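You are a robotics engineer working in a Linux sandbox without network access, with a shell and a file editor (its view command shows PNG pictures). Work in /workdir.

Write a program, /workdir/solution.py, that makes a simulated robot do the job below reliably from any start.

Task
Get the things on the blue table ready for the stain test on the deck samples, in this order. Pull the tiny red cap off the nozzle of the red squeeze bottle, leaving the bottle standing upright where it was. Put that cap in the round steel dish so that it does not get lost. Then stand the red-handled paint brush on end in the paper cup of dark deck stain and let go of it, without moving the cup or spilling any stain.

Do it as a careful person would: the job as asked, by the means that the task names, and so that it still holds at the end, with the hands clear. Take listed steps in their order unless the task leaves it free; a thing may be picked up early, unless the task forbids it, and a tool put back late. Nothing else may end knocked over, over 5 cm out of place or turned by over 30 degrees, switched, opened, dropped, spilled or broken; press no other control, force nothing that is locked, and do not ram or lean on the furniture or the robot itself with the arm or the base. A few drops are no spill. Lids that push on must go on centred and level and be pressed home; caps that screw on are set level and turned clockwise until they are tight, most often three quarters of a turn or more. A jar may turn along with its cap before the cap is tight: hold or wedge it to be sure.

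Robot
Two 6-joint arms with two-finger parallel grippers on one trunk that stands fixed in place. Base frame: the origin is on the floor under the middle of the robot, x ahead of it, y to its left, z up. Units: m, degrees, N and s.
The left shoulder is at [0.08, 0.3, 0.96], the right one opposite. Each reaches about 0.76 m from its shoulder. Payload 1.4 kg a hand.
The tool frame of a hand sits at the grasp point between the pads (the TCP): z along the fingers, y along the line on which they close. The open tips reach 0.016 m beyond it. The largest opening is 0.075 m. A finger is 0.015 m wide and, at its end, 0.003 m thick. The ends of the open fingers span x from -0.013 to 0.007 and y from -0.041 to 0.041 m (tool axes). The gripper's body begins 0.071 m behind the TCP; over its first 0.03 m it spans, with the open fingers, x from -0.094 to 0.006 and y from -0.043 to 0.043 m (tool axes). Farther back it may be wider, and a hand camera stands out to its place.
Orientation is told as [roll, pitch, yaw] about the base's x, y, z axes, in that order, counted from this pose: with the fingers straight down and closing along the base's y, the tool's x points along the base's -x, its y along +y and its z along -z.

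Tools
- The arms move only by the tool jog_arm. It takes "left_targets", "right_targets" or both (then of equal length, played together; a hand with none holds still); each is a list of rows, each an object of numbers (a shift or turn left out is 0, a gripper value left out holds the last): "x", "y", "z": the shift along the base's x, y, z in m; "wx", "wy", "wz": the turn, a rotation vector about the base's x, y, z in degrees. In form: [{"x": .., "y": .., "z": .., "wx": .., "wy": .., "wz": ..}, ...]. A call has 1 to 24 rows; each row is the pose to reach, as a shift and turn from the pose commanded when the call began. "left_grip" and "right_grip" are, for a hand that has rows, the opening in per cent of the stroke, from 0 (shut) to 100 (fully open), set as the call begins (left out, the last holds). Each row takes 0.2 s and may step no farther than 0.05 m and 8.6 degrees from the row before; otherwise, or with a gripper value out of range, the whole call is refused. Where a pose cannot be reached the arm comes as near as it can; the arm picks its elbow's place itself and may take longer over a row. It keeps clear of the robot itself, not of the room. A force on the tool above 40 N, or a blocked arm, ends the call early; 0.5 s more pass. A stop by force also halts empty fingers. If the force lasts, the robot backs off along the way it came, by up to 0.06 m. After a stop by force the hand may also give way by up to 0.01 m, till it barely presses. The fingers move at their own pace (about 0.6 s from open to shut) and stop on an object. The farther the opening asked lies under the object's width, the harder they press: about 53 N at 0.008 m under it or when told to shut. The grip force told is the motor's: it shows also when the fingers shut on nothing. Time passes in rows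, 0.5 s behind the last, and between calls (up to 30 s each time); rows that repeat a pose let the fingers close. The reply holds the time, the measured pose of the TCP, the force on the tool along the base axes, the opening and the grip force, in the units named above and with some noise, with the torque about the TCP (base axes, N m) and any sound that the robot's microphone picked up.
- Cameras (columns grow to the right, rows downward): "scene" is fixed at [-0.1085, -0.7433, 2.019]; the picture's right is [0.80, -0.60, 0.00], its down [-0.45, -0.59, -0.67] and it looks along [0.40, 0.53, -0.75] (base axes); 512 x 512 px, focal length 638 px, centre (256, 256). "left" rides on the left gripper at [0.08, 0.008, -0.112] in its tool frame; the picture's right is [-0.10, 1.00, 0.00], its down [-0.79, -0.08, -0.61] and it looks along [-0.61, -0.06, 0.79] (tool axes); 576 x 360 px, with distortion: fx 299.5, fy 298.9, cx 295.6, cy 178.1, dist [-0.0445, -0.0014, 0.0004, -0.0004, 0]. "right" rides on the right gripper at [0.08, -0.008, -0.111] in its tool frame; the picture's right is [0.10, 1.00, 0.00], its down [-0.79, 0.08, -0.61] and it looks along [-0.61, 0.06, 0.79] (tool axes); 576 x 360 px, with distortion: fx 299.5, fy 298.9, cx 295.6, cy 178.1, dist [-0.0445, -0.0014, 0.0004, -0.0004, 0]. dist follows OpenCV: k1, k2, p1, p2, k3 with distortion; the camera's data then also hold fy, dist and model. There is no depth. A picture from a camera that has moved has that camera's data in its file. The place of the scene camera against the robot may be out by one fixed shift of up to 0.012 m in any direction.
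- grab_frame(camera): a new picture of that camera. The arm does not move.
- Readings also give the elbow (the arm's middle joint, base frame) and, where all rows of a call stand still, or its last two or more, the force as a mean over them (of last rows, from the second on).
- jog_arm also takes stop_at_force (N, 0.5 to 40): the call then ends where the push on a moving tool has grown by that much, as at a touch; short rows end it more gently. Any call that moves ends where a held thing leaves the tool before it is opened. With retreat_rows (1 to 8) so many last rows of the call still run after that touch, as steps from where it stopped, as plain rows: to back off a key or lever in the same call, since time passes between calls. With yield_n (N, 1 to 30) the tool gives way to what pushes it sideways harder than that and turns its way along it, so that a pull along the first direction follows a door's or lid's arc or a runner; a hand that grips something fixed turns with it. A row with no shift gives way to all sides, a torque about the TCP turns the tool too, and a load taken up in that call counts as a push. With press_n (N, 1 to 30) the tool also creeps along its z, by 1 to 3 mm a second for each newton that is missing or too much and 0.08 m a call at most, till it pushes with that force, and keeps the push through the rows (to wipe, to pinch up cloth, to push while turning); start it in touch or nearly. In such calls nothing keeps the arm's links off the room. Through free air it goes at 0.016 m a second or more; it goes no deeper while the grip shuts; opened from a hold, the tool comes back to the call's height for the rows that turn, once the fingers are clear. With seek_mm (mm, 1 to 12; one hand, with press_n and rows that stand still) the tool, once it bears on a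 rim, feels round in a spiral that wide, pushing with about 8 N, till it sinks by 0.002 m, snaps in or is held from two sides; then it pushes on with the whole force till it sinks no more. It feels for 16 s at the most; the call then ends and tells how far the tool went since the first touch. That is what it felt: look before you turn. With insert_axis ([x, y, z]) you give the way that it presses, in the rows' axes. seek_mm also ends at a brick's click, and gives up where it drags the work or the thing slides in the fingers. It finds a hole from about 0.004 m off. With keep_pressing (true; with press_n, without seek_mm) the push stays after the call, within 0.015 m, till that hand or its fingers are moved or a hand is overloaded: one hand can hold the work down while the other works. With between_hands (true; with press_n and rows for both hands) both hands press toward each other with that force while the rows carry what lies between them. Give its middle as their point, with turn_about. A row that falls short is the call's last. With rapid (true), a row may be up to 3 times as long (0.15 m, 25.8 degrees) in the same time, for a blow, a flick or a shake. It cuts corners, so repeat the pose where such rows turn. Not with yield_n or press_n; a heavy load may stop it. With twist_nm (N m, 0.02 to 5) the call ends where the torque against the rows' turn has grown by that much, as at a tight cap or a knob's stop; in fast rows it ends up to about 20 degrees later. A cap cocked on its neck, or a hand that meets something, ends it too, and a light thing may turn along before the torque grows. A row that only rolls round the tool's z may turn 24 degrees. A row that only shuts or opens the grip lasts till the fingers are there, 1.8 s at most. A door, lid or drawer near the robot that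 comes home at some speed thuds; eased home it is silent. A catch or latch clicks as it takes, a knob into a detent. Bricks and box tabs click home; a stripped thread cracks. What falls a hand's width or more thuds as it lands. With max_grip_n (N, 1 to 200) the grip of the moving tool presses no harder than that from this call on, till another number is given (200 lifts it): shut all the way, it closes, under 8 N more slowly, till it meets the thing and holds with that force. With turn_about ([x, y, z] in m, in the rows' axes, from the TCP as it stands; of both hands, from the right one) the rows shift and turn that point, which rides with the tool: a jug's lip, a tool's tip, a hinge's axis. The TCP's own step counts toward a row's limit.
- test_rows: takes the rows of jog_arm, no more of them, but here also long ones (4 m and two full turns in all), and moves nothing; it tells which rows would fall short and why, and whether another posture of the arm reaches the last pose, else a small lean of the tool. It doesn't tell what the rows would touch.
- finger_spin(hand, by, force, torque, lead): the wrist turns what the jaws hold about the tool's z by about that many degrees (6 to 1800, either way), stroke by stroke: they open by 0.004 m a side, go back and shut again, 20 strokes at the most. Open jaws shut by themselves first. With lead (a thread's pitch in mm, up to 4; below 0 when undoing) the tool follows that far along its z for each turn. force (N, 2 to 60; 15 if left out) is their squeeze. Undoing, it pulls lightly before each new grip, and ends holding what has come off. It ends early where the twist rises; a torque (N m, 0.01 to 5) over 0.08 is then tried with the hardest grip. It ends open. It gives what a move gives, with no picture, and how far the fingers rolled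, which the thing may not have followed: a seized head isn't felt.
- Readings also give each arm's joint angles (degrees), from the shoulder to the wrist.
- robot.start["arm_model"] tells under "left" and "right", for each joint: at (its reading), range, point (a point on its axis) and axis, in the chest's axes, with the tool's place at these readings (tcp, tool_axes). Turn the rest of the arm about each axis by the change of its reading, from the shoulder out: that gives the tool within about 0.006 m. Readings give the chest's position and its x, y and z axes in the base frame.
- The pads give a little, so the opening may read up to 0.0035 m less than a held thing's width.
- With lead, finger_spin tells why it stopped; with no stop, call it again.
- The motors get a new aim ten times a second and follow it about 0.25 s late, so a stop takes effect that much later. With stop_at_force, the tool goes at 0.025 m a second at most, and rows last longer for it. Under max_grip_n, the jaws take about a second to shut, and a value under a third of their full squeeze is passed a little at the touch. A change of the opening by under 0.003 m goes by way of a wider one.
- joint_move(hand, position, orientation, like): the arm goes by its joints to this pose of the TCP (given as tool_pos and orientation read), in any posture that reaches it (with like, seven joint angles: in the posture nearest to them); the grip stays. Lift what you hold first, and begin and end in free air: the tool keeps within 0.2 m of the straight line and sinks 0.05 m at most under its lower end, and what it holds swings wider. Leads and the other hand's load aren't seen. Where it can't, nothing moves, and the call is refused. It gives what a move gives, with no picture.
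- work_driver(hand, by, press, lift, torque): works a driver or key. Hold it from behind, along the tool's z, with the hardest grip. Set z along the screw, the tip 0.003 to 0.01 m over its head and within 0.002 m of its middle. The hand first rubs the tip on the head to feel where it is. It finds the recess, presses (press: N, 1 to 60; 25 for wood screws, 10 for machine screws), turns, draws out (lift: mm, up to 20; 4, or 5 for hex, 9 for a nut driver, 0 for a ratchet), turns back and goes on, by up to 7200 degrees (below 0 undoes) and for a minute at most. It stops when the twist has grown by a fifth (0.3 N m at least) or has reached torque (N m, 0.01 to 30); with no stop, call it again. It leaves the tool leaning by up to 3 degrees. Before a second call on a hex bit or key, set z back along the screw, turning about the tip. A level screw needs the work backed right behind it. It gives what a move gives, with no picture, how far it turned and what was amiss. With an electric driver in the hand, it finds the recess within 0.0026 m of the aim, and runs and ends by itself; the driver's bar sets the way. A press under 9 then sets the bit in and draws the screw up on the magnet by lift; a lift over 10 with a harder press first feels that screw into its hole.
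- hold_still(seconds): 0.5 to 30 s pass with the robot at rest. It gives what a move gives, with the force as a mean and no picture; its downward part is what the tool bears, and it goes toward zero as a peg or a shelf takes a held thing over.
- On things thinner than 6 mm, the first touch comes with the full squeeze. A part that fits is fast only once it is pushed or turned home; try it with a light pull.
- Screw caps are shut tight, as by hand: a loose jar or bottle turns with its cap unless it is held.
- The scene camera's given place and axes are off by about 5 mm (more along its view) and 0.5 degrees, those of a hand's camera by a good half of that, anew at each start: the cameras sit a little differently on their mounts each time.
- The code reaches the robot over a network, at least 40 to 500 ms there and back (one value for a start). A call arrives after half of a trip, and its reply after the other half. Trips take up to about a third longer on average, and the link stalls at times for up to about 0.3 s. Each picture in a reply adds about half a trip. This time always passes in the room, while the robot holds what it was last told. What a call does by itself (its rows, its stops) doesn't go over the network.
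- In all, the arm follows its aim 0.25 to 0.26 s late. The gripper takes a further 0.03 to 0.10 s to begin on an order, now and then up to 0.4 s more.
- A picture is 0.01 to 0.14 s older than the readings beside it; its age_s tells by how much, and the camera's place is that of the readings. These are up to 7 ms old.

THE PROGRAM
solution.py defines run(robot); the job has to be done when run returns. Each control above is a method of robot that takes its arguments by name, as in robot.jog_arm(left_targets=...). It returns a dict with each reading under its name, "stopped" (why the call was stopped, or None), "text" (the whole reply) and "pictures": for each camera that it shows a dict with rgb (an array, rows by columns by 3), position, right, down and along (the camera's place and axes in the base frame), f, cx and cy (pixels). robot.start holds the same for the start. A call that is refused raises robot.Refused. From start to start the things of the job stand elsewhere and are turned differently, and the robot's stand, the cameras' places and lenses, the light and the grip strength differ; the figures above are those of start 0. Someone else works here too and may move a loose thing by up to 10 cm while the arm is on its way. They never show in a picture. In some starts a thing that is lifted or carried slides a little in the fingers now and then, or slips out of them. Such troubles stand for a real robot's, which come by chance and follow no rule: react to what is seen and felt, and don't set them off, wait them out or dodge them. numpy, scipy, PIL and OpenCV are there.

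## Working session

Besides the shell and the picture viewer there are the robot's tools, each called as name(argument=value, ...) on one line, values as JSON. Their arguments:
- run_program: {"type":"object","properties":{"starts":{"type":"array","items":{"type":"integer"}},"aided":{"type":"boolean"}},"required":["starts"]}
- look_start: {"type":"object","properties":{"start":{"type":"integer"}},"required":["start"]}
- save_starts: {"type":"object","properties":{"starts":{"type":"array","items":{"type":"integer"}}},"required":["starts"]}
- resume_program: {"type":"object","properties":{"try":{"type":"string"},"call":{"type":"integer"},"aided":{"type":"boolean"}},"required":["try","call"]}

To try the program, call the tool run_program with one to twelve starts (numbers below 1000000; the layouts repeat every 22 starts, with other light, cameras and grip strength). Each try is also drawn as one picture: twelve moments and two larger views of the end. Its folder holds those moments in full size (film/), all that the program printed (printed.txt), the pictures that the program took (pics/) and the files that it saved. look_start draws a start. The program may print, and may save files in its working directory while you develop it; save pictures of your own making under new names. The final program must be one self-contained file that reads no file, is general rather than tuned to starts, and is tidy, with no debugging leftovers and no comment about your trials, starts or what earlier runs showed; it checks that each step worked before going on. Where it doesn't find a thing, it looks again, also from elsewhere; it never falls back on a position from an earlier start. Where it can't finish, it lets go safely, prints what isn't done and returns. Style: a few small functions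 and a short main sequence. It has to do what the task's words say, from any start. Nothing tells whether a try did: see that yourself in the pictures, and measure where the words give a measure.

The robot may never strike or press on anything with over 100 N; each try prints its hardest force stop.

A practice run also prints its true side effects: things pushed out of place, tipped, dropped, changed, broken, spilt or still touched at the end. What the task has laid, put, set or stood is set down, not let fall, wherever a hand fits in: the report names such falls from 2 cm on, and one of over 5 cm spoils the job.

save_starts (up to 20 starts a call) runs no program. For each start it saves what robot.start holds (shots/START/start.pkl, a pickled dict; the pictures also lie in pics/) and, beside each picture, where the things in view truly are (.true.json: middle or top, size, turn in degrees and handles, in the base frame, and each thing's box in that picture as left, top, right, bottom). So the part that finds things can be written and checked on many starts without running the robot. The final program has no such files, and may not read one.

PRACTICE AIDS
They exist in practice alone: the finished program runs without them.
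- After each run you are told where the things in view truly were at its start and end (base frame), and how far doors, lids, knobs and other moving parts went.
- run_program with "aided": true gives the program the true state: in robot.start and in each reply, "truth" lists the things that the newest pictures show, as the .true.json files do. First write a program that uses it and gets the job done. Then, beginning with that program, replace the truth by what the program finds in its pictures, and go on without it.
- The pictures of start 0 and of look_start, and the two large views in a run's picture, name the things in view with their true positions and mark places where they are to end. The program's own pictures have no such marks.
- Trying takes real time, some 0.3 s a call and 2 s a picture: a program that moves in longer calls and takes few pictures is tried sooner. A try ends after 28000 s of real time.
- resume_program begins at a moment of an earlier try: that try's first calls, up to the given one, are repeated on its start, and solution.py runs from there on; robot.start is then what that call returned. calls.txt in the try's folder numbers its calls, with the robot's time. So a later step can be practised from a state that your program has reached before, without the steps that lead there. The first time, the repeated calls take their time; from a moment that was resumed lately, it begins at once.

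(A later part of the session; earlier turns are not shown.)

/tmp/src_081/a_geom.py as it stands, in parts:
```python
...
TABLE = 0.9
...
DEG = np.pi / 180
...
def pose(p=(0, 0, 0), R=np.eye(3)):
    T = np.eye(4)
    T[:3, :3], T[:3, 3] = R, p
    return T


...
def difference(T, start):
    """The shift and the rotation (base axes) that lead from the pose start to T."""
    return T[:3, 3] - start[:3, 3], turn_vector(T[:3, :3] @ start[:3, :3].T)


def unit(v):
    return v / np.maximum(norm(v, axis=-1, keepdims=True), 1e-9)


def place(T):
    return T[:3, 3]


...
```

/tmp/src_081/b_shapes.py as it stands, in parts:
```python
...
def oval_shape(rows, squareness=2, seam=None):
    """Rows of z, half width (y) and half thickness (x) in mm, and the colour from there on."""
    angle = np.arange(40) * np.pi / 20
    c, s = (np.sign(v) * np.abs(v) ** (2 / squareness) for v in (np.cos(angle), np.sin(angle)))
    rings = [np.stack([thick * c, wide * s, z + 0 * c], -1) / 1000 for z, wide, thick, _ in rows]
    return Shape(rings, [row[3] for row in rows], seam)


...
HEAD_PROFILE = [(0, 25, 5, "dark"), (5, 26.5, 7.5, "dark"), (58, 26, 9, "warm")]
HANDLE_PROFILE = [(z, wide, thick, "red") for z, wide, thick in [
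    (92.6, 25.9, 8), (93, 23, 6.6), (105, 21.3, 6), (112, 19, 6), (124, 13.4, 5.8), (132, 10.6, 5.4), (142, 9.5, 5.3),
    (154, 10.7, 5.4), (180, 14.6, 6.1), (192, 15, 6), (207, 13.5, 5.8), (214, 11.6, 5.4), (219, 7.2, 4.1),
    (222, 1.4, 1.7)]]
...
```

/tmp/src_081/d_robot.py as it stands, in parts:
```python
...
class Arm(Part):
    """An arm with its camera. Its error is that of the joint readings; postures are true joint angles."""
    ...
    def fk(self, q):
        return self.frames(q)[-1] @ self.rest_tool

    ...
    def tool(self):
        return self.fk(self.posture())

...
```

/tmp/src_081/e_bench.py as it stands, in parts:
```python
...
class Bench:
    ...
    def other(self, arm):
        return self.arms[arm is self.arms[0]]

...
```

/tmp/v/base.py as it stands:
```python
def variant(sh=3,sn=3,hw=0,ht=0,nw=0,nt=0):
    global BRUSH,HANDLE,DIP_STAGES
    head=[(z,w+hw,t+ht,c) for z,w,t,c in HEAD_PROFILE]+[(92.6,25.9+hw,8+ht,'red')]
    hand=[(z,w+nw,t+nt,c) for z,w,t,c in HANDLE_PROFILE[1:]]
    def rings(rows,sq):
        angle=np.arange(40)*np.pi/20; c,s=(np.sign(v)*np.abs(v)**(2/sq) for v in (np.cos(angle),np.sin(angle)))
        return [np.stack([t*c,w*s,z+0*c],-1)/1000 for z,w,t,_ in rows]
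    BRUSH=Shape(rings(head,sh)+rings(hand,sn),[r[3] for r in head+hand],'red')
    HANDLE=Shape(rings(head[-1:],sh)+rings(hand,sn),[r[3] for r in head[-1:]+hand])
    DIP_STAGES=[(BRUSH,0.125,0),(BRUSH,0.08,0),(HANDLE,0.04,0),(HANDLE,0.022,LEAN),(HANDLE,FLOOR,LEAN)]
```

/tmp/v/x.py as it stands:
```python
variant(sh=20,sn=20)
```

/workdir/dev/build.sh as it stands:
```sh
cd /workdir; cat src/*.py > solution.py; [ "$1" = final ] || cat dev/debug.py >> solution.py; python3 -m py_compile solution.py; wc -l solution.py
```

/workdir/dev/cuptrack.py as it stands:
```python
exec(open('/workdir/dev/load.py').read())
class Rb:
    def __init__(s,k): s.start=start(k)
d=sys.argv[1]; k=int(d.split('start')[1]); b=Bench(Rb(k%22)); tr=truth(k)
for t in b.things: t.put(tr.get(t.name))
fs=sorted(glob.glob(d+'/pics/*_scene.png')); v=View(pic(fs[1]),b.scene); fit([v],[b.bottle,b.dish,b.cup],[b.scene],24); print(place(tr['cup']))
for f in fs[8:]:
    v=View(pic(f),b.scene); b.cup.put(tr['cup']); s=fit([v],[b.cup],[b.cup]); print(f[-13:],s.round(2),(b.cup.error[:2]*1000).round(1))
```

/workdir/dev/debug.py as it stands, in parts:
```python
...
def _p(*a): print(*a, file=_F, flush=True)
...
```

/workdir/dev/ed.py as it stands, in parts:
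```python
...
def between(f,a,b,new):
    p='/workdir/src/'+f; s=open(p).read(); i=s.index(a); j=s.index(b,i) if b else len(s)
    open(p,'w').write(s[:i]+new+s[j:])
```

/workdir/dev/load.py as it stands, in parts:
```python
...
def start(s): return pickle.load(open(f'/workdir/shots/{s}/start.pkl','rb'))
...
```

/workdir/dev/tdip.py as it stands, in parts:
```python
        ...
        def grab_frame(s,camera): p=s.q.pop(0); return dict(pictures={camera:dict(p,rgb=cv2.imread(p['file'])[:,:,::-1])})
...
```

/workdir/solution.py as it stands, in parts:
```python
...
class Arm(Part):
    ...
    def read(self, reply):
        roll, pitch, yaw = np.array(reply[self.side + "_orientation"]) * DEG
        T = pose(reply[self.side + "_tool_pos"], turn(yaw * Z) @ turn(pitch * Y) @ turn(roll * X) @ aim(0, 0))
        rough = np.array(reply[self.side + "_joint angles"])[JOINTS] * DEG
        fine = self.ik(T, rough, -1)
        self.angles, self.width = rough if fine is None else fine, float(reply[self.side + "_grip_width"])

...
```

```bash
cd /workdir; for v in sh=5,sn=5,nw=.3 sh=4,sn=4,nw=.5 sh=5,sn=5,nw=.5 sh=3,sn=3,nw=.6; do echo "variant($v)" > /tmp/v/x.py; echo -n "$v: "; python3 dev/tdip.py 'runs/083_*,runs/085_*' /tmp/v/base.py /tmp/v/x.py 2>&1 | tail -1; done;  for v in sh=3 sh=5,sn=5,nw=.3 sh=4,sn=4,nw=.5; do echo "variant($v)" > /tmp/v/x.py; echo "$v: "; python3 dev/tviews.py 'runs/084_*' /tmp/v/base.py /tmp/v/x.py 2>&1 | tail -5; done
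```

```text
sh=5,sn=5,nw=.3: mean [-0.8 -0.8  3.5] rms lat [1.4 1.5 1.9 1.6 2.2] max [3.6 3.5 4.6 3.4 3.6] fore [1.6 1.4 2.  1.7 1.8] z [3.4 3.7 4.6 3.9 3.8]
sh=4,sn=4,nw=.5: mean [-1.  -0.7  3.5] rms lat [1.5 1.5 1.9 1.6 2. ] max [3.8 3.5 4.5 3.7 3.6] fore [1.6 1.5 2.2 1.9 1.8] z [3.4 3.7 4.6 3.9 3.7]
sh=5,sn=5,nw=.5: mean [-1.  -0.6  3.4] rms lat [1.4 1.4 1.9 1.5 1.9] max [3.4 3.4 4.4 3.7 3.4] fore [1.7 1.4 2.2 1.8 1.8] z [3.3 3.6 4.5 3.9 3.6]
sh=3,sn=3,nw=.6: mean [-1.  -0.7  3.6] rms lat [1.8 1.6 2.  2.  1.9] max [4.2 3.8 5.  5.4 3.6] fore [1.6 1.6 2.3 2.3 1.9] z [3.6 3.7 4.7 3.9 3.8]
sh=3: 
(-20, 55) 12 rms lat [2.7 2.2 2.6 2.2 2.7] max [7.8 5.2 7.2 6.1 6.8] fore 2.7 z 4.5 sd 3.6 unseen 4
(0, 42) 7 rms lat [3.6 2.3 3.3 2.8 2.6] max [8.7 4.  7.3 6.7 4.8] fore 1.8 z 4.0 sd 0.7 unseen 0
(0, 55) 12 rms lat [3.7 3.1 3.5 3.5 2.6] max [11.7  6.6  8.6  8.1  4.9] fore 2.8 z 3.7 sd 4.1 unseen 2
(20, 55) 12 rms lat [2.3 1.8 2.1 1.4 2. ] max [6.7 2.8 4.4 2.8 3.3] fore 5.5 z 4.5 sd 3.2 unseen 2
all [3.  2.4 2.9 2.6 2.5]
sh=5,sn=5,nw=.3: 
(-20, 55) 12 rms lat [2.8 2.4 2.3 1.6 2.3] max [8.7 6.  6.5 4.9 5. ] fore 2.5 z 3.8 sd 3.6 unseen 4
(0, 42) 7 rms lat [2.4 1.7 2.2 1.2 1.5] max [5.8 2.9 4.3 3.  3.3] fore 1.6 z 3.5 sd 0.6 unseen 0
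(0, 55) 12 rms lat [2.3 2.6 2.5 2.8 2.1] max [6.8 6.2 5.7 7.1 4.2] fore 2.3 z 3.4 sd 4.1 unseen 2
(20, 55) 12 rms lat [1.6 1.4 1.5 1.2 1.7] max [4.3 2.3 2.8 2.2 3. ] fore 10.3 z 4.1 sd 3.5 unseen 2
all [2.3 2.1 2.2 1.9 2. ]
sh=4,sn=4,nw=.5: 
(-20, 55) 12 rms lat [2.8 2.3 2.3 1.5 1.9] max [8.7 5.8 6.3 4.6 4.4] fore 2.5 z 3.9 sd 3.7 unseen 4
(0, 42) 7 rms lat [2.4 1.7 2.2 1.2 1.3] max [5.8 2.6 4.4 3.  2.6] fore 1.6 z 3.5 sd 0.6 unseen 0
(0, 55) 12 rms lat [2.4 2.6 2.5 2.7 1.8] max [7.1 6.3 5.6 6.5 3.7] fore 2.3 z 3.4 sd 4.1 unseen 2
(20, 55) 12 rms lat [1.6 1.4 1.4 1.1 1.5] max [4.4 2.1 2.7 2.2 2.8] fore 8.9 z 4.0 sd 3.2 unseen 2
all [2.3 2.1 2.1 1.8 1.7]
```

```bash
cd /workdir; python3 - <<'E'
exec(open('dev/ed.py').read())
between('b_shapes.py','HANDLE_PROFILE = ','\n\ndef standing','''HANDLE_PROFILE = [(z, wide, thick, "red") for z, wide, thick in [
    (92.6, 25.9, 8), (93, 23.5, 6.6), (105, 21.8, 6), (112, 19.5, 6), (124, 13.9, 5.8), (132, 11.1, 5.4),
    (142, 10, 5.3), (154, 11.2, 5.4), (180, 15.1, 6.1), (192, 15.5, 6), (207, 14, 5.8), (214, 12.1, 5.4),
    (219, 7.7, 4.1), (222, 1.9, 1.7)]]
BRUSH = oval_shape(HEAD_PROFILE + HANDLE_PROFILE, 4, seam="red")
HANDLE = oval_shape(HANDLE_PROFILE, 4)
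''')
E
sh dev/build.sh final; awk 'length>120' solution.py; md5sum solution.py; sed -n 112,130p solution.py; cp solution.py /tmp/solution_086.py; rm -rf /tmp/src_086; cp -r src /tmp/src_086; python3 dev/tsim2.py /workdir/src 0 | tail -12
```

```text
1254 solution.py
a7bbdc4b0f20476c11bb8ee8d2c2adb9  solution.py
BOTTLE = round_shape(BOTTLE_PROFILE, "red")
CAPPED_BOTTLE = round_shape(BOTTLE_PROFILE + [(213.2 + z, r) for z, r in CAP_PROFILE], "red")
CAP = round_shape(CAP_PROFILE, "red")
DISH = round_shape([(39.6, 75), (41.6, 75)], "warm")
CUP = round_shape([(0, 30.5), (107.5, 43.3), (108.5, 45.2), (111.5, 45.2)], "warm")
HEAD_PROFILE = [(0, 25, 5, "dark"), (5, 26.5, 7.5, "dark"), (58, 26, 9, "warm")]
HANDLE_PROFILE = [(z, wide, thick, "red") for z, wide, thick in [
    (92.6, 25.9, 8), (93, 23.5, 6.6), (105, 21.8, 6), (112, 19.5, 6), (124, 13.9, 5.8), (132, 11.1, 5.4),
    (142, 10, 5.3), (154, 11.2, 5.4), (180, 15.1, 6.1), (192, 15.5, 6), (207, 14, 5.8), (214, 12.1, 5.4),
    (219, 7.7, 4.1), (222, 1.9, 1.7)]]
BRUSH = oval_shape(HEAD_PROFILE + HANDLE_PROFILE, 4, seam="red")
HANDLE = oval_shape(HANDLE_PROFILE, 4)


def standing(xy):
    return pose([xy[0], xy[1], TABLE])


def lying(xy, yaw):
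over [0.082 0.082 0.082 0.082 0.082]
high [1.189 1.192 1.212 1.226 1.238]
room [0.025 0.026 0.028 0.028 0.028]
rows [5.901 5.909 6.328 7.749 7.823]
cap [1.151 1.152 1.153 1.153 1.153]
across [0.025 0.025 0.028 0.028 0.028]
lift [0.047 0.055 0.079 0.124 0.187]
21 21
```

run_program(starts=[195,196,197,198,199,200,201,202,203,204,205,206])

```text
start 195: the program ran to its end; ended at 172 s after 118 calls; force stops 0; side effects: none; picture: runs/086_start195/film.png
truly, at the start (base frame, m): red squeeze bottle middle [0.636, 0.189, 1.006], turned 141.0 degrees; steel parts dish middle [0.444, 0.233, 0.921], turned -34.0 degrees; paint brush middle [0.492, 0.008, 0.908], turned 164.0 degrees; stain cup top [0.66, -0.172, 0.905], turned -3.0 degrees
truly, at the end (base frame, m): red squeeze bottle middle [0.636, 0.189, 1.006], turned 141.0 degrees; steel parts dish middle [0.444, 0.233, 0.921], turned -34.0 degrees; paint brush middle [0.69, -0.167, 1.009], turned -169.0 degrees; stain cup top [0.66, -0.172, 0.905], turned -3.0 degrees
truly, parts that move: drill chuck turns from 0 (shut) to 360 (open) degrees: 0 at the start, 0 to 0 on the way, 0 at the end; drill clutch ring turns from 0 (shut) to 330 (open) degrees: 210 at the start, 210 to 210 on the way, 210 at the end; drill direction switch slides from 0 (shut) to 6 (open) mm: 0 at the start, 0 to 0 on the way, 0 at the end; drill trigger slides from 0 (shut) to 8 (open) mm: -0 at the start, -0 to -0 on the way, -0 at the end; stain remover spray trigger turns from 0 (shut) to 20 (open) degrees: -0 at the start, -0 to -0 on the way, -0 at the end
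Could not yet stand the brush in the cup: the brush has been moved.
All done.

start 196: the program ran to its end; ended at 277 s after 178 calls; force stops 0; side effects: none; picture: runs/086_start196/film.png
truly, at the start (base frame, m): red squeeze bottle middle [0.672, 0.127, 1.006], turned -27.0 degrees; nozzle cap middle [0.672, 0.127, 1.119], turned -27.0 degrees; steel parts dish middle [0.521, 0.153, 0.921], turned -101.0 degrees; paint brush middle [0.468, -0.027, 0.908], turned 176.0 degrees; cup of deck stain middle [0.542, -0.187, 0.956], turned 88.0 degrees
truly, at the end (base frame, m): red squeeze bottle middle [0.672, 0.127, 1.006], turned -27.0 degrees; nozzle cap middle [0.534, 0.148, 0.918], turned 140.0 degrees; steel parts dish middle [0.521, 0.153, 0.921], turned -101.0 degrees; paint brush middle [0.571, -0.184, 1.01], turned -175.0 degrees; stain cup top [0.542, -0.187, 0.905], turned 88.0 degrees
truly, parts that move: drill direction switch slides from 0 (shut) to 6 (open) mm: 0 at the start, 0 to 0 on the way, 0 at the end; drill clutch ring turns from 0 (shut) to 330 (open) degrees: 210 at the start, 210 to 210 on the way, 210 at the end; drill trigger slides from 0 (shut) to 8 (open) mm: -0 at the start, -0 to -0 on the way, -0 at the end; drill chuck turns from 0 (shut) to 360 (open) degrees: 0 at the start, 0 to 0 on the way, 0 at the end
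Could not yet stand the brush in the cup: the brush slipped out of the fingers.
All done.

start 197: the program ran to its end; ended at 162 s after 112 calls; force stops 0; side effects: none; picture: runs/086_start197/film.png
truly, at the start (base frame, m): red squeeze bottle middle [0.698, 0.02, 1.006], turned 78.0 degrees; nozzle cap middle [0.698, 0.02, 1.119], turned 78.0 degrees; steel parts dish middle [0.531, 0.13, 0.921], turned 150.0 degrees; paint brush middle [0.353, -0.2, 0.908], turned -82.0 degrees; stain cup top [0.522, -0.065, 0.905], turned 91.0 degrees; cup of deck stain middle [0.522, -0.065, 0.956], turned 91.0 degrees
truly, at the end (base frame, m): red squeeze bottle middle [0.698, 0.02, 1.006], turned 78.0 degrees; nozzle cap middle [0.556, 0.122, 0.918], turned 71.0 degrees; steel parts dish middle [0.531, 0.13, 0.921], turned 150.0 degrees; paint brush middle [0.549, -0.052, 1.009], turned -155.0 degrees; stain cup top [0.522, -0.065, 0.905], turned 90.0 degrees
truly, parts that move: drill direction switch slides from 0 (shut) to 6 (open) mm: 0 at the start, 0 to 0 on the way, 0 at the end; drill clutch ring turns from 0 (shut) to 330 (open) degrees: 210 at the start, 210 to 210 on the way, 210 at the end; drill trigger slides from 0 (shut) to 8 (open) mm: -0 at the start, -0 to -0 on the way, -0 at the end; drill chuck turns from 0 (shut) to 360 (open) degrees: 0 at the start, 0 to 0 on the way, 0 at the end
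All done.

start 198: the program ran to its end; ended at 159 s after 116 calls; force stops 0; side effects: none; picture: runs/086_start198/film.png
truly, at the start (base frame, m): red squeeze bottle middle [0.727, 0.015, 1.006], turned -180.0 degrees; nozzle cap middle [0.727, 0.015, 1.119], turned -180.0 degrees; steel parts dish middle [0.454, 0.183, 0.921], turned 121.0 degrees; paint brush middle [0.442, -0.085, 0.908], turned -28.0 degrees; stain cup top [0.634, -0.24, 0.905], turned 45.0 degrees
truly, at the end (base frame, m): red squeeze bottle middle [0.727, 0.015, 1.006], turned -180.0 degrees; nozzle cap middle [0.444, 0.188, 0.918], turned -88.0 degrees; steel parts dish middle [0.454, 0.183, 0.921], turned 121.0 degrees; paint brush middle [0.664, -0.236, 1.009], turned -172.0 degrees; stain cup top [0.634, -0.24, 0.905], turned 45.0 degrees
truly, parts that move: drill direction switch slides from 0 (shut) to 6 (open) mm: 0 at the start, 0 to 0 on the way, 0 at the end; drill clutch ring turns from 0 (shut) to 330 (open) degrees: 210 at the start, 210 to 210 on the way, 210 at the end; drill trigger slides from 0 (shut) to 8 (open) mm: -0 at the start, -0 to -0 on the way, -0 at the end; drill chuck turns from 0 (shut) to 360 (open) degrees: 0 at the start, 0 to 0 on the way, 0 at the end; stain remover spray trigger turns from 0 (shut) to 20 (open) degrees: -0 at the start, -0 to -0 on the way, -0 at the end
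All done.

start 199: the program ran to its end; ended at 143 s after 111 calls; force stops 0; side effects: none; picture: runs/086_start199/film.png
truly, at the start (base frame, m): red squeeze bottle middle [0.579, 0.17, 1.006], turned -95.0 degrees; nozzle cap middle [0.579, 0.17, 1.119], turned -95.0 degrees; steel parts dish middle [0.37, 0.238, 0.921], turned -93.0 degrees; paint brush middle [0.447, 0.004, 0.908], turned -38.0 degrees; cup of deck stain middle [0.518, -0.217, 0.956], turned -170.0 degrees
truly, at the end (base frame, m): red squeeze bottle middle [0.579, 0.17, 1.006], turned -95.0 degrees; steel parts dish middle [0.37, 0.238, 0.921], turned -93.0 degrees; paint brush middle [0.546, -0.213, 1.01], turned -172.0 degrees; stain cup top [0.518, -0.217, 0.905], turned -170.0 degrees
truly, parts that move: drill chuck turns from 0 (shut) to 360 (open) degrees: 0 at the start, 0 to 0 on the way, 0 at the end; drill clutch ring turns from 0 (shut) to 330 (open) degrees: 210 at the start, 210 to 210 on the way, 210 at the end; drill direction switch slides from 0 (shut) to 6 (open) mm: 0 at the start, 0 to 0 on the way, 0 at the end; drill trigger slides from 0 (shut) to 8 (open) mm: -0 at the start, -0 to -0 on the way, -0 at the end
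All done.

start 200: the program ran to its end; ended at 217 s after 161 calls; force stops 0; side effects: none; picture: runs/086_start200/film.png
truly, at the start (base frame, m): red squeeze bottle middle [0.788, 0.303, 1.006], turned 23.0 degrees; nozzle cap middle [0.788, 0.303, 1.119], turned 23.0 degrees; steel parts dish middle [0.451, 0.174, 0.921], turned -96.0 degrees; paint brush middle [0.448, -0.069, 0.908], turned -129.0 degrees; stain cup top [0.647, -0.199, 0.905], turned -50.0 degrees; cup of deck stain middle [0.647, -0.199, 0.956], turned -50.0 degrees
truly, at the end (base frame, m): red squeeze bottle middle [0.788, 0.303, 1.006], turned 23.0 degrees; nozzle cap middle [0.444, 0.176, 0.918], turned 114.0 degrees; steel parts dish middle [0.451, 0.174, 0.921], turned -96.0 degrees; paint brush middle [0.676, -0.192, 1.009], turned -167.0 degrees; stain cup top [0.647, -0.199, 0.905], turned -50.0 degrees
truly, parts that move: drill chuck turns from 0 (shut) to 360 (open) degrees: 0 at the start, 0 to 0 on the way, 0 at the end; drill clutch ring turns from 0 (shut) to 330 (open) degrees: 210 at the start, 210 to 210 on the way, 210 at the end; drill direction switch slides from 0 (shut) to 6 (open) mm: 0 at the start, 0 to 0 on the way, 0 at the end; stain remover spray trigger turns from 0 (shut) to 20 (open) degrees: -0 at the start, -0 to -0 on the way, -0 at the end
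Could not yet stand the brush in the cup: the brush has been moved.
Could not yet stand the brush in the cup: the brush slipped out of the fingers.
All done.

start 201: the program ran to its end; ended at 158 s after 111 calls; force stops 0; side effects: none; picture: runs/086_start201/film.png
truly, at the start (base frame, m): red squeeze bottle middle [0.665, 0.147, 1.006], turned -76.0 degrees; steel parts dish middle [0.512, 0.15, 0.921], turned -69.0 degrees; paint brush middle [0.403, -0.072, 0.908], turned -114.0 degrees; stain cup top [0.552, -0.142, 0.905], turned 77.0 degrees
truly, at the end (base frame, m): red squeeze bottle middle [0.665, 0.147, 1.006], turned -76.0 degrees; steel parts dish middle [0.512, 0.15, 0.921], turned -69.0 degrees; paint brush middle [0.581, -0.135, 1.009], turned -167.0 degrees; stain cup top [0.552, -0.142, 0.905], turned 77.0 degrees
truly, parts that move: drill chuck turns from 0 (shut) to 360 (open) degrees: 0 at the start, 0 to 0 on the way, 0 at the end; drill clutch ring turns from 0 (shut) to 330 (open) degrees: 210 at the start, 210 to 210 on the way, 210 at the end; drill direction switch slides from 0 (shut) to 6 (open) mm: 0 at the start, 0 to 0 on the way, 0 at the end; drill trigger slides from 0 (shut) to 8 (open) mm: -0 at the start, -0 to -0 on the way, -0 at the end
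All done.

start 202: the program ran to its end; ended at 168 s after 115 calls; force stops 0; side effects: none; picture: runs/086_start202/film.png
truly, at the start (base frame, m): red squeeze bottle middle [0.723, 0.073, 1.006], turned 103.0 degrees; steel parts dish middle [0.381, 0.248, 0.921], turned -48.0 degrees; paint brush middle [0.4, -0.124, 0.908], turned -97.0 degrees; stain cup top [0.669, -0.198, 0.905], turned -17.0 degrees
truly, at the end (base frame, m): red squeeze bottle middle [0.723, 0.073, 0.995]; steel parts dish middle [0.381, 0.248, 0.921], turned -48.0 degrees; paint brush middle [0.698, -0.194, 1.01], turned -172.0 degrees; stain cup top [0.669, -0.198, 0.905], turned -17.0 degrees
truly, parts that move: drill direction switch slides from 0 (shut) to 6 (open) mm: 0 at the start, 0 to 0 on the way, 0 at the end; drill clutch ring turns from 0 (shut) to 330 (open) degrees: 210 at the start, 210 to 210 on the way, 210 at the end; drill chuck turns from 0 (shut) to 360 (open) degrees: 0 at the start, 0 to 0 on the way, 0 at the end; drill trigger slides from 0 (shut) to 8 (open) mm: -0 at the start, -0 to -0 on the way, -0 at the end; stain remover spray trigger turns from 0 (shut) to 20 (open) degrees: -0 at the start, -0 to -0 on the way, -0 at the end
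All done.

start 203: the program ran to its end; ended at 143 s after 115 calls; force stops 0; side effects: none; picture: runs/086_start203/film.png
truly, at the start (base frame, m): red squeeze bottle middle [0.604, -0.018, 1.006], turned -77.0 degrees; steel parts dish middle [0.44, 0.014, 0.921], turned -155.0 degrees; paint brush middle [0.495, -0.246, 0.908], turned -138.0 degrees; stain cup top [0.526, -0.417, 0.905], turned -127.0 degrees; cup of deck stain middle [0.526, -0.417, 0.956], turned -127.0 degrees
truly, at the end (base frame, m): red squeeze bottle middle [0.604, -0.018, 1.006], turned -77.0 degrees; steel parts dish middle [0.44, 0.014, 0.921], turned -155.0 degrees; paint brush middle [0.554, -0.426, 1.01], turned 163.0 degrees; stain cup top [0.526, -0.417, 0.905], turned -127.0 degrees; cup of deck stain middle [0.526, -0.417, 0.956], turned -127.0 degrees
truly, parts that move: drill clutch ring turns from 0 (shut) to 330 (open) degrees: 210 at the start, 210 to 210 on the way, 210 at the end; drill direction switch slides from 0 (shut) to 6 (open) mm: 0 at the start, 0 to 0 on the way, 0 at the end; drill chuck turns from 0 (shut) to 360 (open) degrees: 0 at the start, 0 to 0 on the way, 0 at the end; drill trigger slides from 0 (shut) to 8 (open) mm: -0 at the start, -0 to -0 on the way, -0 at the end
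All done.

start 204: the program ran to its end; ended at 196 s after 132 calls; force stops 0; side effects: none; picture: runs/086_start204/film.png
truly, at the start (base frame, m): red squeeze bottle middle [0.747, -0.036, 1.006], turned -109.0 degrees; steel parts dish middle [0.471, 0.036, 0.921], turned -150.0 degrees; paint brush middle [0.431, -0.15, 0.908], turned -159.0 degrees; stain cup top [0.564, -0.356, 0.905], turned -120.0 degrees; cup of deck stain middle [0.564, -0.356, 0.956], turned -120.0 degrees
truly, at the end (base frame, m): red squeeze bottle middle [0.747, -0.036, 1.006], turned -109.0 degrees; steel parts dish middle [0.471, 0.036, 0.921], turned -150.0 degrees; paint brush middle [0.594, -0.358, 1.009], turned 176.0 degrees; stain cup top [0.564, -0.356, 0.905], turned -120.0 degrees
truly, parts that move: drill direction switch slides from 0 (shut) to 6 (open) mm: 0 at the start, 0 to 0 on the way, 0 at the end; drill trigger slides from 0 (shut) to 8 (open) mm: -0 at the start, -0 to -0 on the way, -0 at the end; drill clutch ring turns from 0 (shut) to 330 (open) degrees: 210 at the start, 210 to 210 on the way, 210 at the end; drill chuck turns from 0 (shut) to 360 (open) degrees: 0 at the start, 0 to 0 on the way, 0 at the end
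Could not yet stand the brush in the cup: the brush has been moved.
All done.

start 205: the program ran to its end; ended at 150 s after 116 calls; force stops 0; side effects: none; picture: runs/086_start205/film.png
truly, at the start (base frame, m): red squeeze bottle middle [0.698, 0.028, 1.006], turned 141.0 degrees; nozzle cap middle [0.698, 0.028, 1.119], turned 141.0 degrees; steel parts dish middle [0.392, 0.229, 0.921], turned 80.0 degrees; paint brush middle [0.468, -0.124, 0.908], turned -33.0 degrees; cup of deck stain middle [0.565, -0.3, 0.956], turned 87.0 degrees
truly, at the end (base frame, m): red squeeze bottle middle [0.698, 0.028, 1.006], turned 141.0 degrees; steel parts dish middle [0.392, 0.229, 0.921], turned 80.0 degrees; paint brush middle [0.586, -0.302, 1.009], turned 179.0 degrees; stain cup top [0.556, -0.301, 0.905], turned 88.0 degrees
truly, parts that move: drill direction switch slides from 0 (shut) to 6 (open) mm: 0 at the start, 0 to 0 on the way, 0 at the end; drill clutch ring turns from 0 (shut) to 330 (open) degrees: 210 at the start, 210 to 210 on the way, 210 at the end; drill trigger slides from 0 (shut) to 8 (open) mm: -0 at the start, -0 to -0 on the way, -0 at the end; drill chuck turns from 0 (shut) to 360 (open) degrees: 0 at the start, 0 to 0 on the way, 0 at the end; stain remover spray trigger turns from 0 (shut) to 20 (open) degrees: -0 at the start, -0 to -0 on the way, -0 at the end
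All done.

start 206: the program ran to its end; ended at 301 s after 187 calls; force stops 0; side effects: none; picture: runs/086_start206/film.png
truly, at the start (base frame, m): red squeeze bottle middle [0.679, 0.071, 1.006], turned -134.0 degrees; steel parts dish middle [0.433, 0.167, 0.921], turned -10.0 degrees; paint brush middle [0.494, -0.077, 0.908], turned -151.0 degrees; cup of deck stain middle [0.56, -0.338, 0.956], turned 126.0 degrees
truly, at the end (base frame, m): red squeeze bottle middle [0.679, 0.071, 1.006], turned -134.0 degrees; steel parts dish middle [0.433, 0.167, 0.921], turned -10.0 degrees; paint brush middle [0.589, -0.339, 1.01], turned 179.0 degrees; stain cup top [0.56, -0.338, 0.905], turned 126.0 degrees
truly, parts that move: drill chuck turns from 0 (shut) to 360 (open) degrees: 0 at the start, 0 to 0 on the way, 0 at the end; drill clutch ring turns from 0 (shut) to 330 (open) degrees: 210 at the start, 210 to 210 on the way, 210 at the end; drill direction switch slides from 0 (shut) to 6 (open) mm: 0 at the start, 0 to 0 on the way, 0 at the end; drill trigger slides from 0 (shut) to 8 (open) mm: -0 at the start, -0 to -0 on the way, -0 at the end
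Could not yet pull the cap off the bottle: the cap did not come off.
Could not yet stand the brush in the cup: the brush has been moved.
All done.
```

```bash
cd /workdir; python3 dev/cuptrack.py runs/086_start205 | tail -22; tail -42 runs/086_start205/calls.txt | cut -c1-170; python3 dev/check.py 'runs/086_*' "$(cat dev/dishes.json)"
```

```text
[ 0.565 -0.3    0.9  ]
059_scene.png [[1.]] [0. 0.]
062_scene.png [[1.]] [0. 0.]
069_scene.png [[1.]] [-0.  0.]
071_scene.png [[1.]] [-0.  0.]
072_scene.png [[1.]] [0. 0.]
078_scene.png [[1.]] [-0.  0.]
081_scene.png [[1.]] [-0.   0.1]
085_scene.png [[1.]] [-0.   0.1]
089_scene.png [[1.]] [-0.   0.1]
098_scene.png [[0.93]] [-0.1  0. ]
102_scene.png [[0.91]] [-0.3  0.1]
109_scene.png [[0.94]] [-0.3  0.1]
115_scene.png [[0.93]] [-0.1  0.1]
119_scene.png [[0.93]] [-0.1  0. ]
128_scene.png [[1.]] [-8.9 -1.1]
75 98.1 s jog_arm
76 99.7 s jog_arm
77 101.7 s jog_arm
78 101.8 s grab_frame
79 107.3 s jog_arm
80 111.3 s jog_arm
81 112.9 s jog_arm
82 118.4 s jog_arm
83 120.0 s jog_arm
84 120.1 s grab_frame
85 120.2 s grab_frame
86 120.4 s grab_frame
87 121.8 s jog_arm
88 121.9 s grab_frame
89 122.0 s grab_frame
90 122.2 s grab_frame
91 124.3 s jog_arm
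92 125.1 s jog_arm
93 125.9 s jog_arm
94 126.7 s jog_arm
95 126.8 s grab_frame
96 126.9 s grab_frame
97 127.1 s grab_frame
98 128.9 s jog_arm
99 129.7 s jog_arm
100 130.5 s jog_arm
101 130.6 s grab_frame
102 130.7 s grab_frame
103 130.9 s grab_frame
104 133.3 s jog_arm
105 133.4 s grab_frame
106 133.5 s grab_frame
107 133.7 s grab_frame
108 135.0 s jog_arm
109 135.8 s jog_arm
110 137.8 s jog_arm
111 139.6 s jog_arm
112 142.7 s jog_arm
113 142.8 s grab_frame
114 142.9 s grab_frame
115 148.8 s jog_arm
116 150.4 s jog_arm
```

View /workdir/runs/086_start202/film.png

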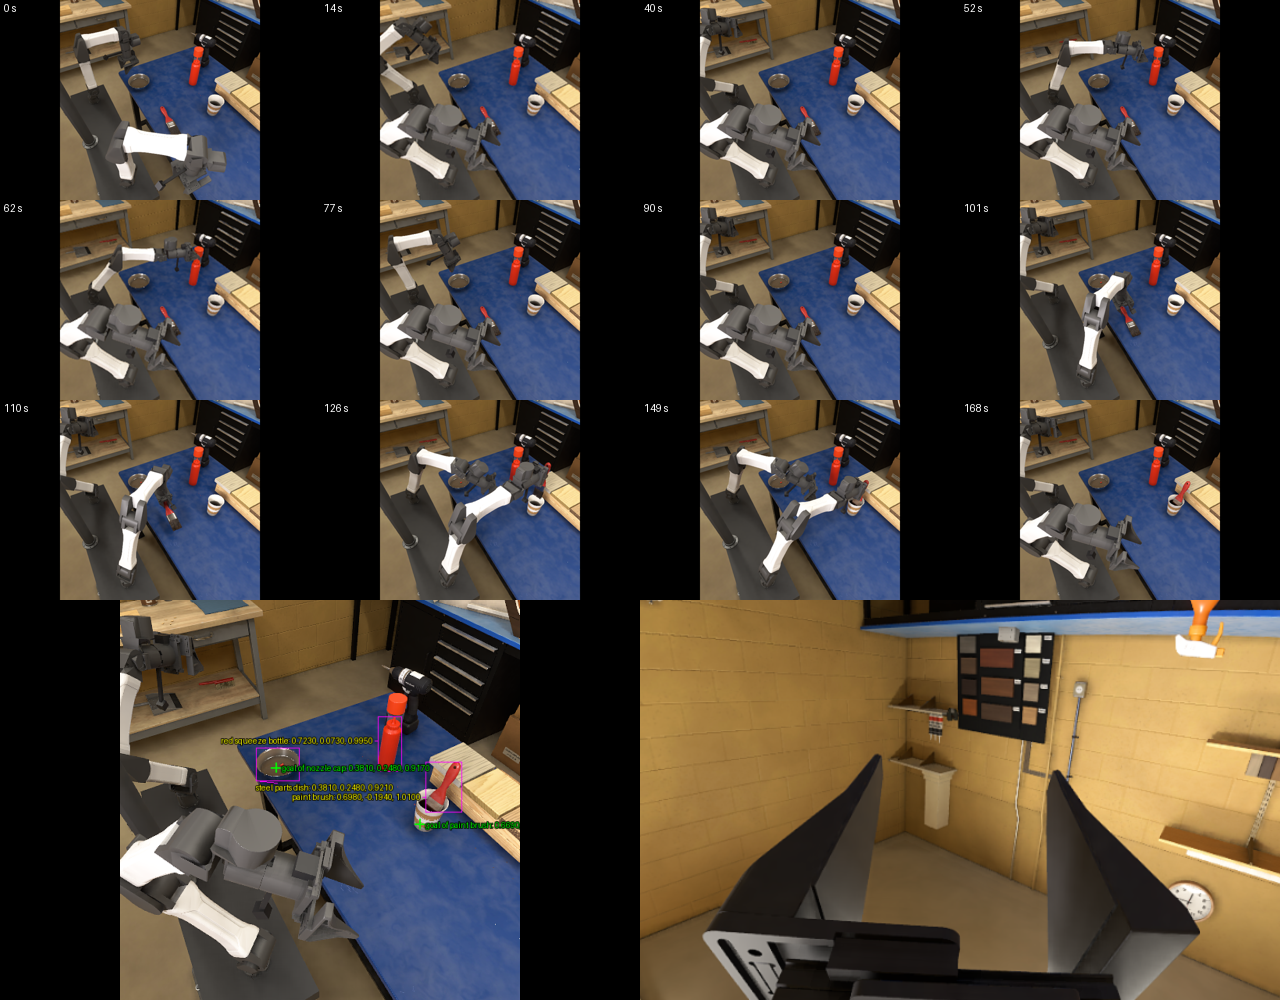

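```bash
cd /workdir; cat > dev/hook_track.py <<'E'

_jog0, _dip0, _T = Arm.jog, dip_brush, dict(on=None)
def _jog(s, poses, **k):
    try: _jog0(s, poses, **k)
    finally:
        b = _T["on"]
        if b and s is _T["arm"] and norm((place(s.tool()) - place(b.cup.pose()))[:2]) < .15:
            t = s.robot._r.grab_frame(camera=b.other(s).side).get("truth") or [] if hasattr(s.robot, "_r") else []
            t = {x["name"]: x for x in (t["things"] if isinstance(t, dict) else t)}
            if "paint brush" in t and "stain cup" in t:
                c, h = np.array(t["paint brush"]["centre"]), np.array(t["paint brush"]["handles"][0]); ax = unit(h - c); cup = np.r_[t["stain cup"]["top"][:2], TABLE]
                est = (place(b.brush.pose()) - place(b.cup.pose())) * 1000 if b.brush.T is not None else np.zeros(3)
                _T.setdefault("cup", cup)
                _p(_R.n, "TRACK", sys._getframe(2).f_code.co_name, "cup", ((cup - _T["cup"])[:2] * 1000).round(), "tip", ((c - .111 * ax - cup) * 1000).round(), "est", est.round(), "lean", (ax[:2] / DEG).round(), "lead", (difference(s.command, s.fk(s.angles))[0] * 1000).round())
def dip_brush(b):
    _T.update(on=b, arm=b.brush.holder)
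    try: return _dip0(b)
    finally: _T["on"] = None
Arm.jog = _jog
E
sed -n 1,30p dev/debug.py
```

```text
import pickle, sys, traceback
np.set_printoptions(precision=2, suppress=True, linewidth=200)
_LOG = []
_F = open("trace.txt", "w")
def _p(*a): print(*a, file=_F, flush=True)
def _who(n=2):
    f = sys._getframe(n); names = []
    while f and f.f_code.co_name != "_run": names.append(f.f_code.co_name); f = f.f_back
    return "/".join(n for n in names[::-1] if n[0] not in "_<" and n not in ("run", "achieve"))
def _bare(r): return dict(r, pictures={c: {a: b for a, b in p.items() if a != "rgb"} for c, p in r.get("pictures", {}).items()})
class _Proxy:
    def __init__(s, r): s.r, s.start, s.Refused, s.n, s.last = r, r.start, r.Refused, 0, r.start; _LOG.append(("start", {}, _bare(r.start)))
    def __getattr__(s, name):
        def call(**k):
            r = getattr(s.r, name)(**k); s.n += 1; _LOG.append((name, k, _bare(r)))
            if "clock" in r: s.last = r
            odd = {a: b for a, b in r.items() if a in ("heard", "stopped") and b or "reach" in a}
            if odd: _p(s.n, "!!", _who(), odd)
            return r
        return call
_fit, _move, _grip, _run, _init = fit, Arm.move, Arm.grip, run, Trouble.__init__
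def fit(views, things, parts, slack=12):
    m0 = [t.middle() for t in things]
    r = _fit(views, things, parts, slack)
    _p(_R.n, _who(), [t.name for t in things], r.round(2).tolist(), "d", [((t.middle() - m) * 1000).round(1).tolist() for t, m in zip(things, m0)],
       *[(p.error / DEG).round(1) for p in parts if isinstance(p, Arm)], *[(p.error[:3] * 1000).round(1) for p in parts if type(p) in (Part, SceneCamera)],
       *[t.middle().round(4).tolist() for t in things if len(views) > 3], *[((p.error[:3]*1000).round(1), (p.error[3:]/DEG).round(1)) for p in things if p.holder and p.name != "finger"])
    return r
```

```bash
cd /workdir; sed -i 's/s.robot._r.grab_frame/s.robot.r.grab_frame/; s/ if hasattr(s.robot, "_r") else \[\]//' dev/hook_track.py; sh dev/build.sh; cat dev/hook_track.py >> solution.py; python3 -m py_compile solution.py; python3 - <<'E'
import cv2,glob,numpy as np
fs=sorted(glob.glob('/workdir/runs/086_start205/pics/*.png'))[-11:]; print([f.split('/')[-1] for f in fs])
E
```

```text
1317 solution.py
['108_left.png', '109_scene.png', '110_right.png', '114_left.png', '115_scene.png', '116_right.png', '118_left.png', '119_scene.png', '120_right.png', '127_left.png', '128_scene.png']
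```

run_program(starts=[205,161], aided=true)

```text
start 205: the program ran to its end; ended at 213 s after 168 calls; force stops 0; side effects: none; picture: runs/087_start205/film.png
truly, at the start (base frame, m): red squeeze bottle middle [0.698, 0.028, 1.006], turned 141.0 degrees; nozzle cap middle [0.698, 0.028, 1.119], turned 141.0 degrees; steel parts dish middle [0.392, 0.229, 0.921], turned 80.0 degrees; paint brush middle [0.468, -0.124, 0.908], turned -33.0 degrees; cup of deck stain middle [0.565, -0.3, 0.956], turned 87.0 degrees
truly, at the end (base frame, m): red squeeze bottle middle [0.698, 0.028, 1.006], turned 141.0 degrees; steel parts dish middle [0.392, 0.229, 0.921], turned 80.0 degrees; paint brush middle [0.595, -0.303, 1.009], turned 175.0 degrees; stain cup top [0.565, -0.3, 0.905], turned 87.0 degrees
truly, parts that move: drill direction switch slides from 0 (shut) to 6 (open) mm: 0 at the start, 0 to 0 on the way, 0 at the end; drill clutch ring turns from 0 (shut) to 330 (open) degrees: 210 at the start, 210 to 210 on the way, 210 at the end; drill trigger slides from 0 (shut) to 8 (open) mm: -0 at the start, -0 to -0 on the way, -0 at the end; drill chuck turns from 0 (shut) to 360 (open) degrees: 0 at the start, 0 to 0 on the way, 0 at the end; stain remover spray trigger turns from 0 (shut) to 20 (open) degrees: -0 at the start, -0 to -0 on the way, -0 at the end
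at call 74: Could not yet stand the brush in the cup: the brush has been moved.
All done.

start 161: the program ran to its end; ended at 162 s after 129 calls; force stops 0; side effects: none; picture: runs/087_start161/film.png
truly, at the start (base frame, m): red squeeze bottle middle [0.698, 0.028, 1.006], turned 141.0 degrees; nozzle cap middle [0.698, 0.028, 1.119], turned 141.0 degrees; steel parts dish middle [0.392, 0.229, 0.921], turned 80.0 degrees; paint brush middle [0.468, -0.124, 0.908], turned -33.0 degrees; cup of deck stain middle [0.565, -0.3, 0.956], turned 87.0 degrees
truly, at the end (base frame, m): red squeeze bottle middle [0.698, 0.028, 1.006], turned 141.0 degrees; steel parts dish middle [0.392, 0.229, 0.921], turned 80.0 degrees; paint brush middle [0.595, -0.302, 1.009], turned 176.0 degrees; stain cup top [0.565, -0.3, 0.905], turned 87.0 degrees
truly, parts that move: drill direction switch slides from 0 (shut) to 6 (open) mm: 0 at the start, 0 to 0 on the way, 0 at the end; drill clutch ring turns from 0 (shut) to 330 (open) degrees: 210 at the start, 210 to 210 on the way, 210 at the end; drill trigger slides from 0 (shut) to 8 (open) mm: -0 at the start, -0 to -0 on the way, -0 at the end; drill chuck turns from 0 (shut) to 360 (open) degrees: 0 at the start, 0 to 0 on the way, 0 at the end; stain remover spray trigger turns from 0 (shut) to 20 (open) degrees: -0 at the start, -0 to -0 on the way, -0 at the end
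All done.
```

```bash
cd /workdir; sh dev/build.sh final; for s in 205 161; do echo $s; grep TRACK runs/087_start$s/trace.txt; done; python3 - <<'E'
import cv2,glob,numpy as np,json
d='/workdir/runs/086_start205/pics/'
def crop(f,c,half,zoom):
    p=json.load(open(d+f+'.json')); v=np.array(c)-p['position']; u=np.array([v@p['right'],v@p['down']])/(v@p['along'])*p['f']+[p['cx'],p['cy']]
    im=cv2.imread(d+f+'.png'); im=cv2.copyMakeBorder(im,200,200,200,200,0); x,y=(u+200).astype(int)
    im=cv2.resize(im[y-half:y+half,x-half:x+half],(380,380),interpolation=cv2.INTER_CUBIC); cv2.putText(im,f,(3,16),0,.6,(0,255,255),2); return im
c=[.565,-.3,1.02]
cv2.imwrite('/workdir/dev/s.jpg',np.vstack([np.hstack([crop(f,c,110,0) for f in ('108_left','114_left','118_left','127_left')]),np.hstack([crop(f,c,70,0) for f in ('109_scene','115_scene','119_scene','128_scene')])]))
E
```

```text
1254 solution.py
205
118 TRACK travel cup [0. 0.] tip [ -2.   6. 137.] est [ -7.   5. 137.] lean [-1. -1.] lead [ 2. -4. 12.]
125 TRACK move cup [0. 0.] tip [  1.  -1. 125.] est [  1.   0. 128.] lean [-1.  0.] lead [-1.  1. -3.]
126 TRACK settle cup [0. 0.] tip [  2.  -4. 123.] est [  1.  -1. 126.] lean [-1.  1.] lead [-2.  2. -4.]
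130 TRACK move cup [0. 0.] tip [-4. -5. 74.] est [-2. -2. 78.] lean [1. 1.] lead [-2.  3. -1.]
131 TRACK settle cup [0. 0.] tip [-1. -4. 75.] est [-0. -1. 79.] lean [0. 1.] lead [-2.  3.  1.]
135 TRACK move cup [0. 0.] tip [ 0. -3. 44.] est [-1. -1. 47.] lean [-2.  1.] lead [ 0.  4. -6.]
136 TRACK settle cup [0. 0.] tip [ 2.  1. 35.] est [ 1.  1. 38.] lean [-1.  0.] lead [-1.  3. -4.]
140 TRACK move cup [0. 0.] tip [ 2.  2. 20.] est [ 1.  2. 24.] lean [10.  0.] lead [-1.  2. -6.]
141 TRACK settle cup [0. 0.] tip [ 2.  2. 18.] est [ 1.  1. 22.] lean [10.  0.] lead [-1.  2. -6.]
145 TRACK move cup [0. 0.] tip [2. 1. 7.] est [ 0.  2. 11.] lean [10.  0.] lead [-1.  1. -9.]
146 TRACK settle cup [0. 0.] tip [3. 1. 5.] est [2. 1. 9.] lean [10.  0.] lead [ -2.   1. -10.]
147 TRACK relax cup [0. 0.] tip [ 3. -3.  5.] est [ 3. -1. 10.] lean [10.  1.] lead [-0.  2. -1.]
148 TRACK grip cup [0. 0.] tip [-10.   0.   5.] est [ 3. -1. 10.] lean [20. -2.] lead [-1.  2. -3.]
149 TRACK move cup [0. 0.] tip [-10.   0.   5.] est [0. 0. 0.] lean [20. -2.] lead [ -6.   2. -12.]
161
86 TRACK move cup [0. 0.] tip [ -1.   0. 115.] est [ -1.  -0. 118.] lean [1. 0.] lead [-3.  0.  7.]
87 TRACK settle cup [0. 0.] tip [  1.  -3. 118.] est [ -0.  -0. 122.] lean [0. 1.] lead [-4.  0. 10.]
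88 TRACK settle cup [0. 0.] tip [  0.  -2. 122.] est [  1.   0. 125.] lean [0. 1.] lead [-4.  0. 10.]
92 TRACK move cup [0. 0.] tip [ 1. -6. 83.] est [-1. -1. 85.] lean [-1.  1.] lead [-3.  2.  5.]
93 TRACK settle cup [0. 0.] tip [ 1. -3. 79.] est [-1. -1. 81.] lean [-1.  0.] lead [-2.  3.  4.]
94 TRACK settle cup [0. 0.] tip [-2. -4. 78.] est [-2.  1. 80.] lean [0. 1.] lead [-0.  2.  4.]
98 TRACK move cup [0. 0.] tip [-1. -2. 43.] est [-0. -0. 46.] lean [0. 1.] lead [ 1.  2. -2.]
99 TRACK settle cup [0. 0.] tip [ 3. -2. 38.] est [ 1. -0. 40.] lean [-1.  1.] lead [-0.  2. -2.]
103 TRACK move cup [0. 0.] tip [ 1. -3. 17.] est [-0. -1. 20.] lean [10.  1.] lead [ 1.  2. -0.]
107 TRACK move cup [0. 0.] tip [ 5. -3. 10.] est [ 1.  0. 13.] lean [10.  1.] lead [-1.  2. -6.]
108 TRACK settle cup [0. 0.] tip [3. 0. 5.] est [0. 0. 8.] lean [11.  0.] lead [-2.  2. -6.]
109 TRACK grip cup [0. 0.] tip [-10.  -0.   5.] est [0. 0. 8.] lean [21. -1.] lead [-2.  2. -6.]
110 TRACK move cup [0. 0.] tip [-10.  -0.   5.] est [0. 0. 0.] lean [21. -1.] lead [-31.   3.   5.]
```

View /workdir/dev/s.jpg

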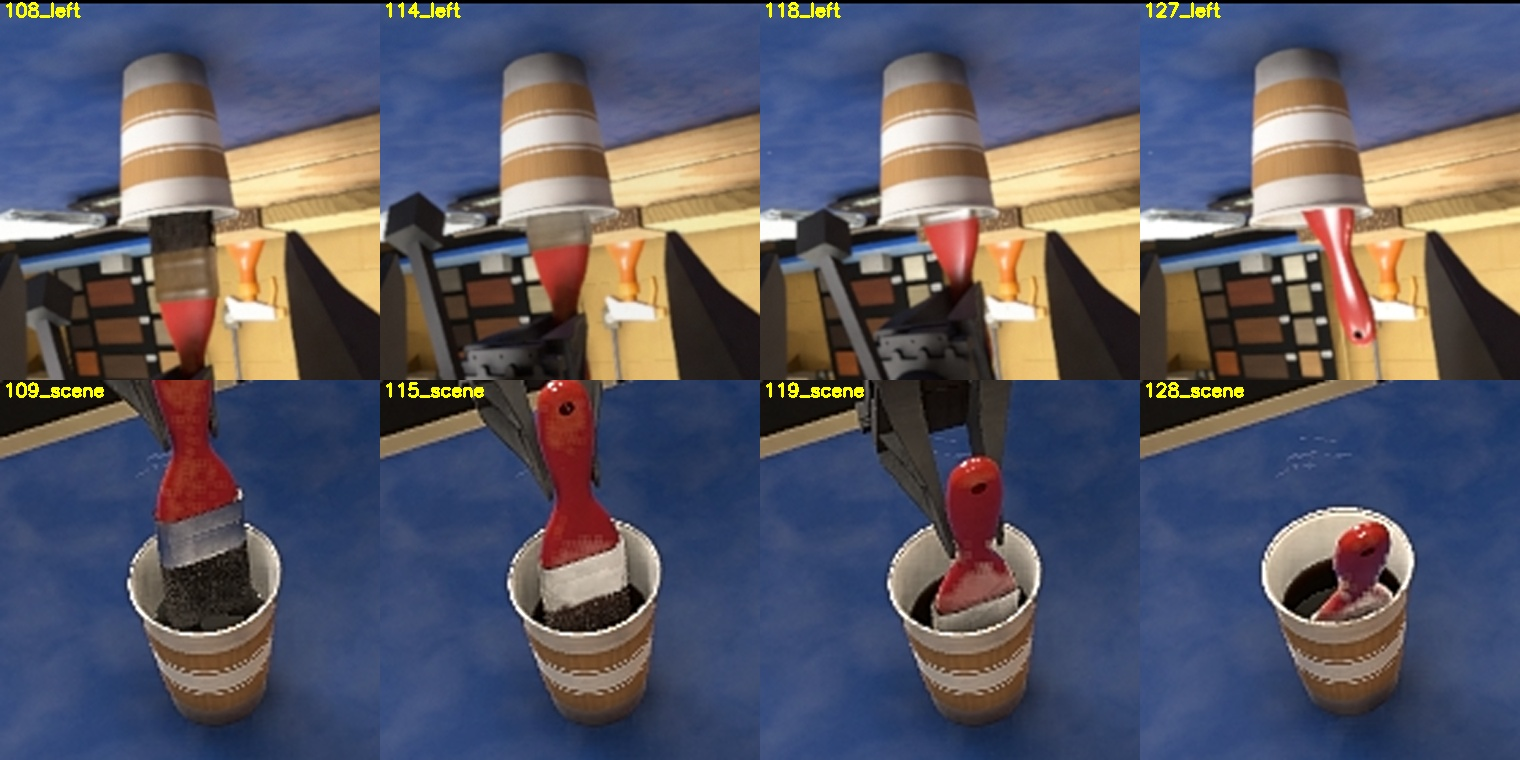

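```bash
cd /workdir; cat > solution.py <<'E'
import numpy as np
def run(robot):
    t = robot.grab_frame(camera="left")["truth"]
    t = {x["name"]: x for x in (t["things"] if isinstance(t, dict) else t)}
    c, h = np.array(t["paint brush"]["centre"]), np.array(t["paint brush"]["handles"][0]); ax = (h - c) / np.linalg.norm(h - c)
    print("cup", t["stain cup"]["top"], "tip", (c - .111 * ax).round(3), "lean", np.degrees(ax[:2]).round(), robot.start["right_tool_pos"], robot.start["right_grip_width"])
E
```

```text
(no output)
```

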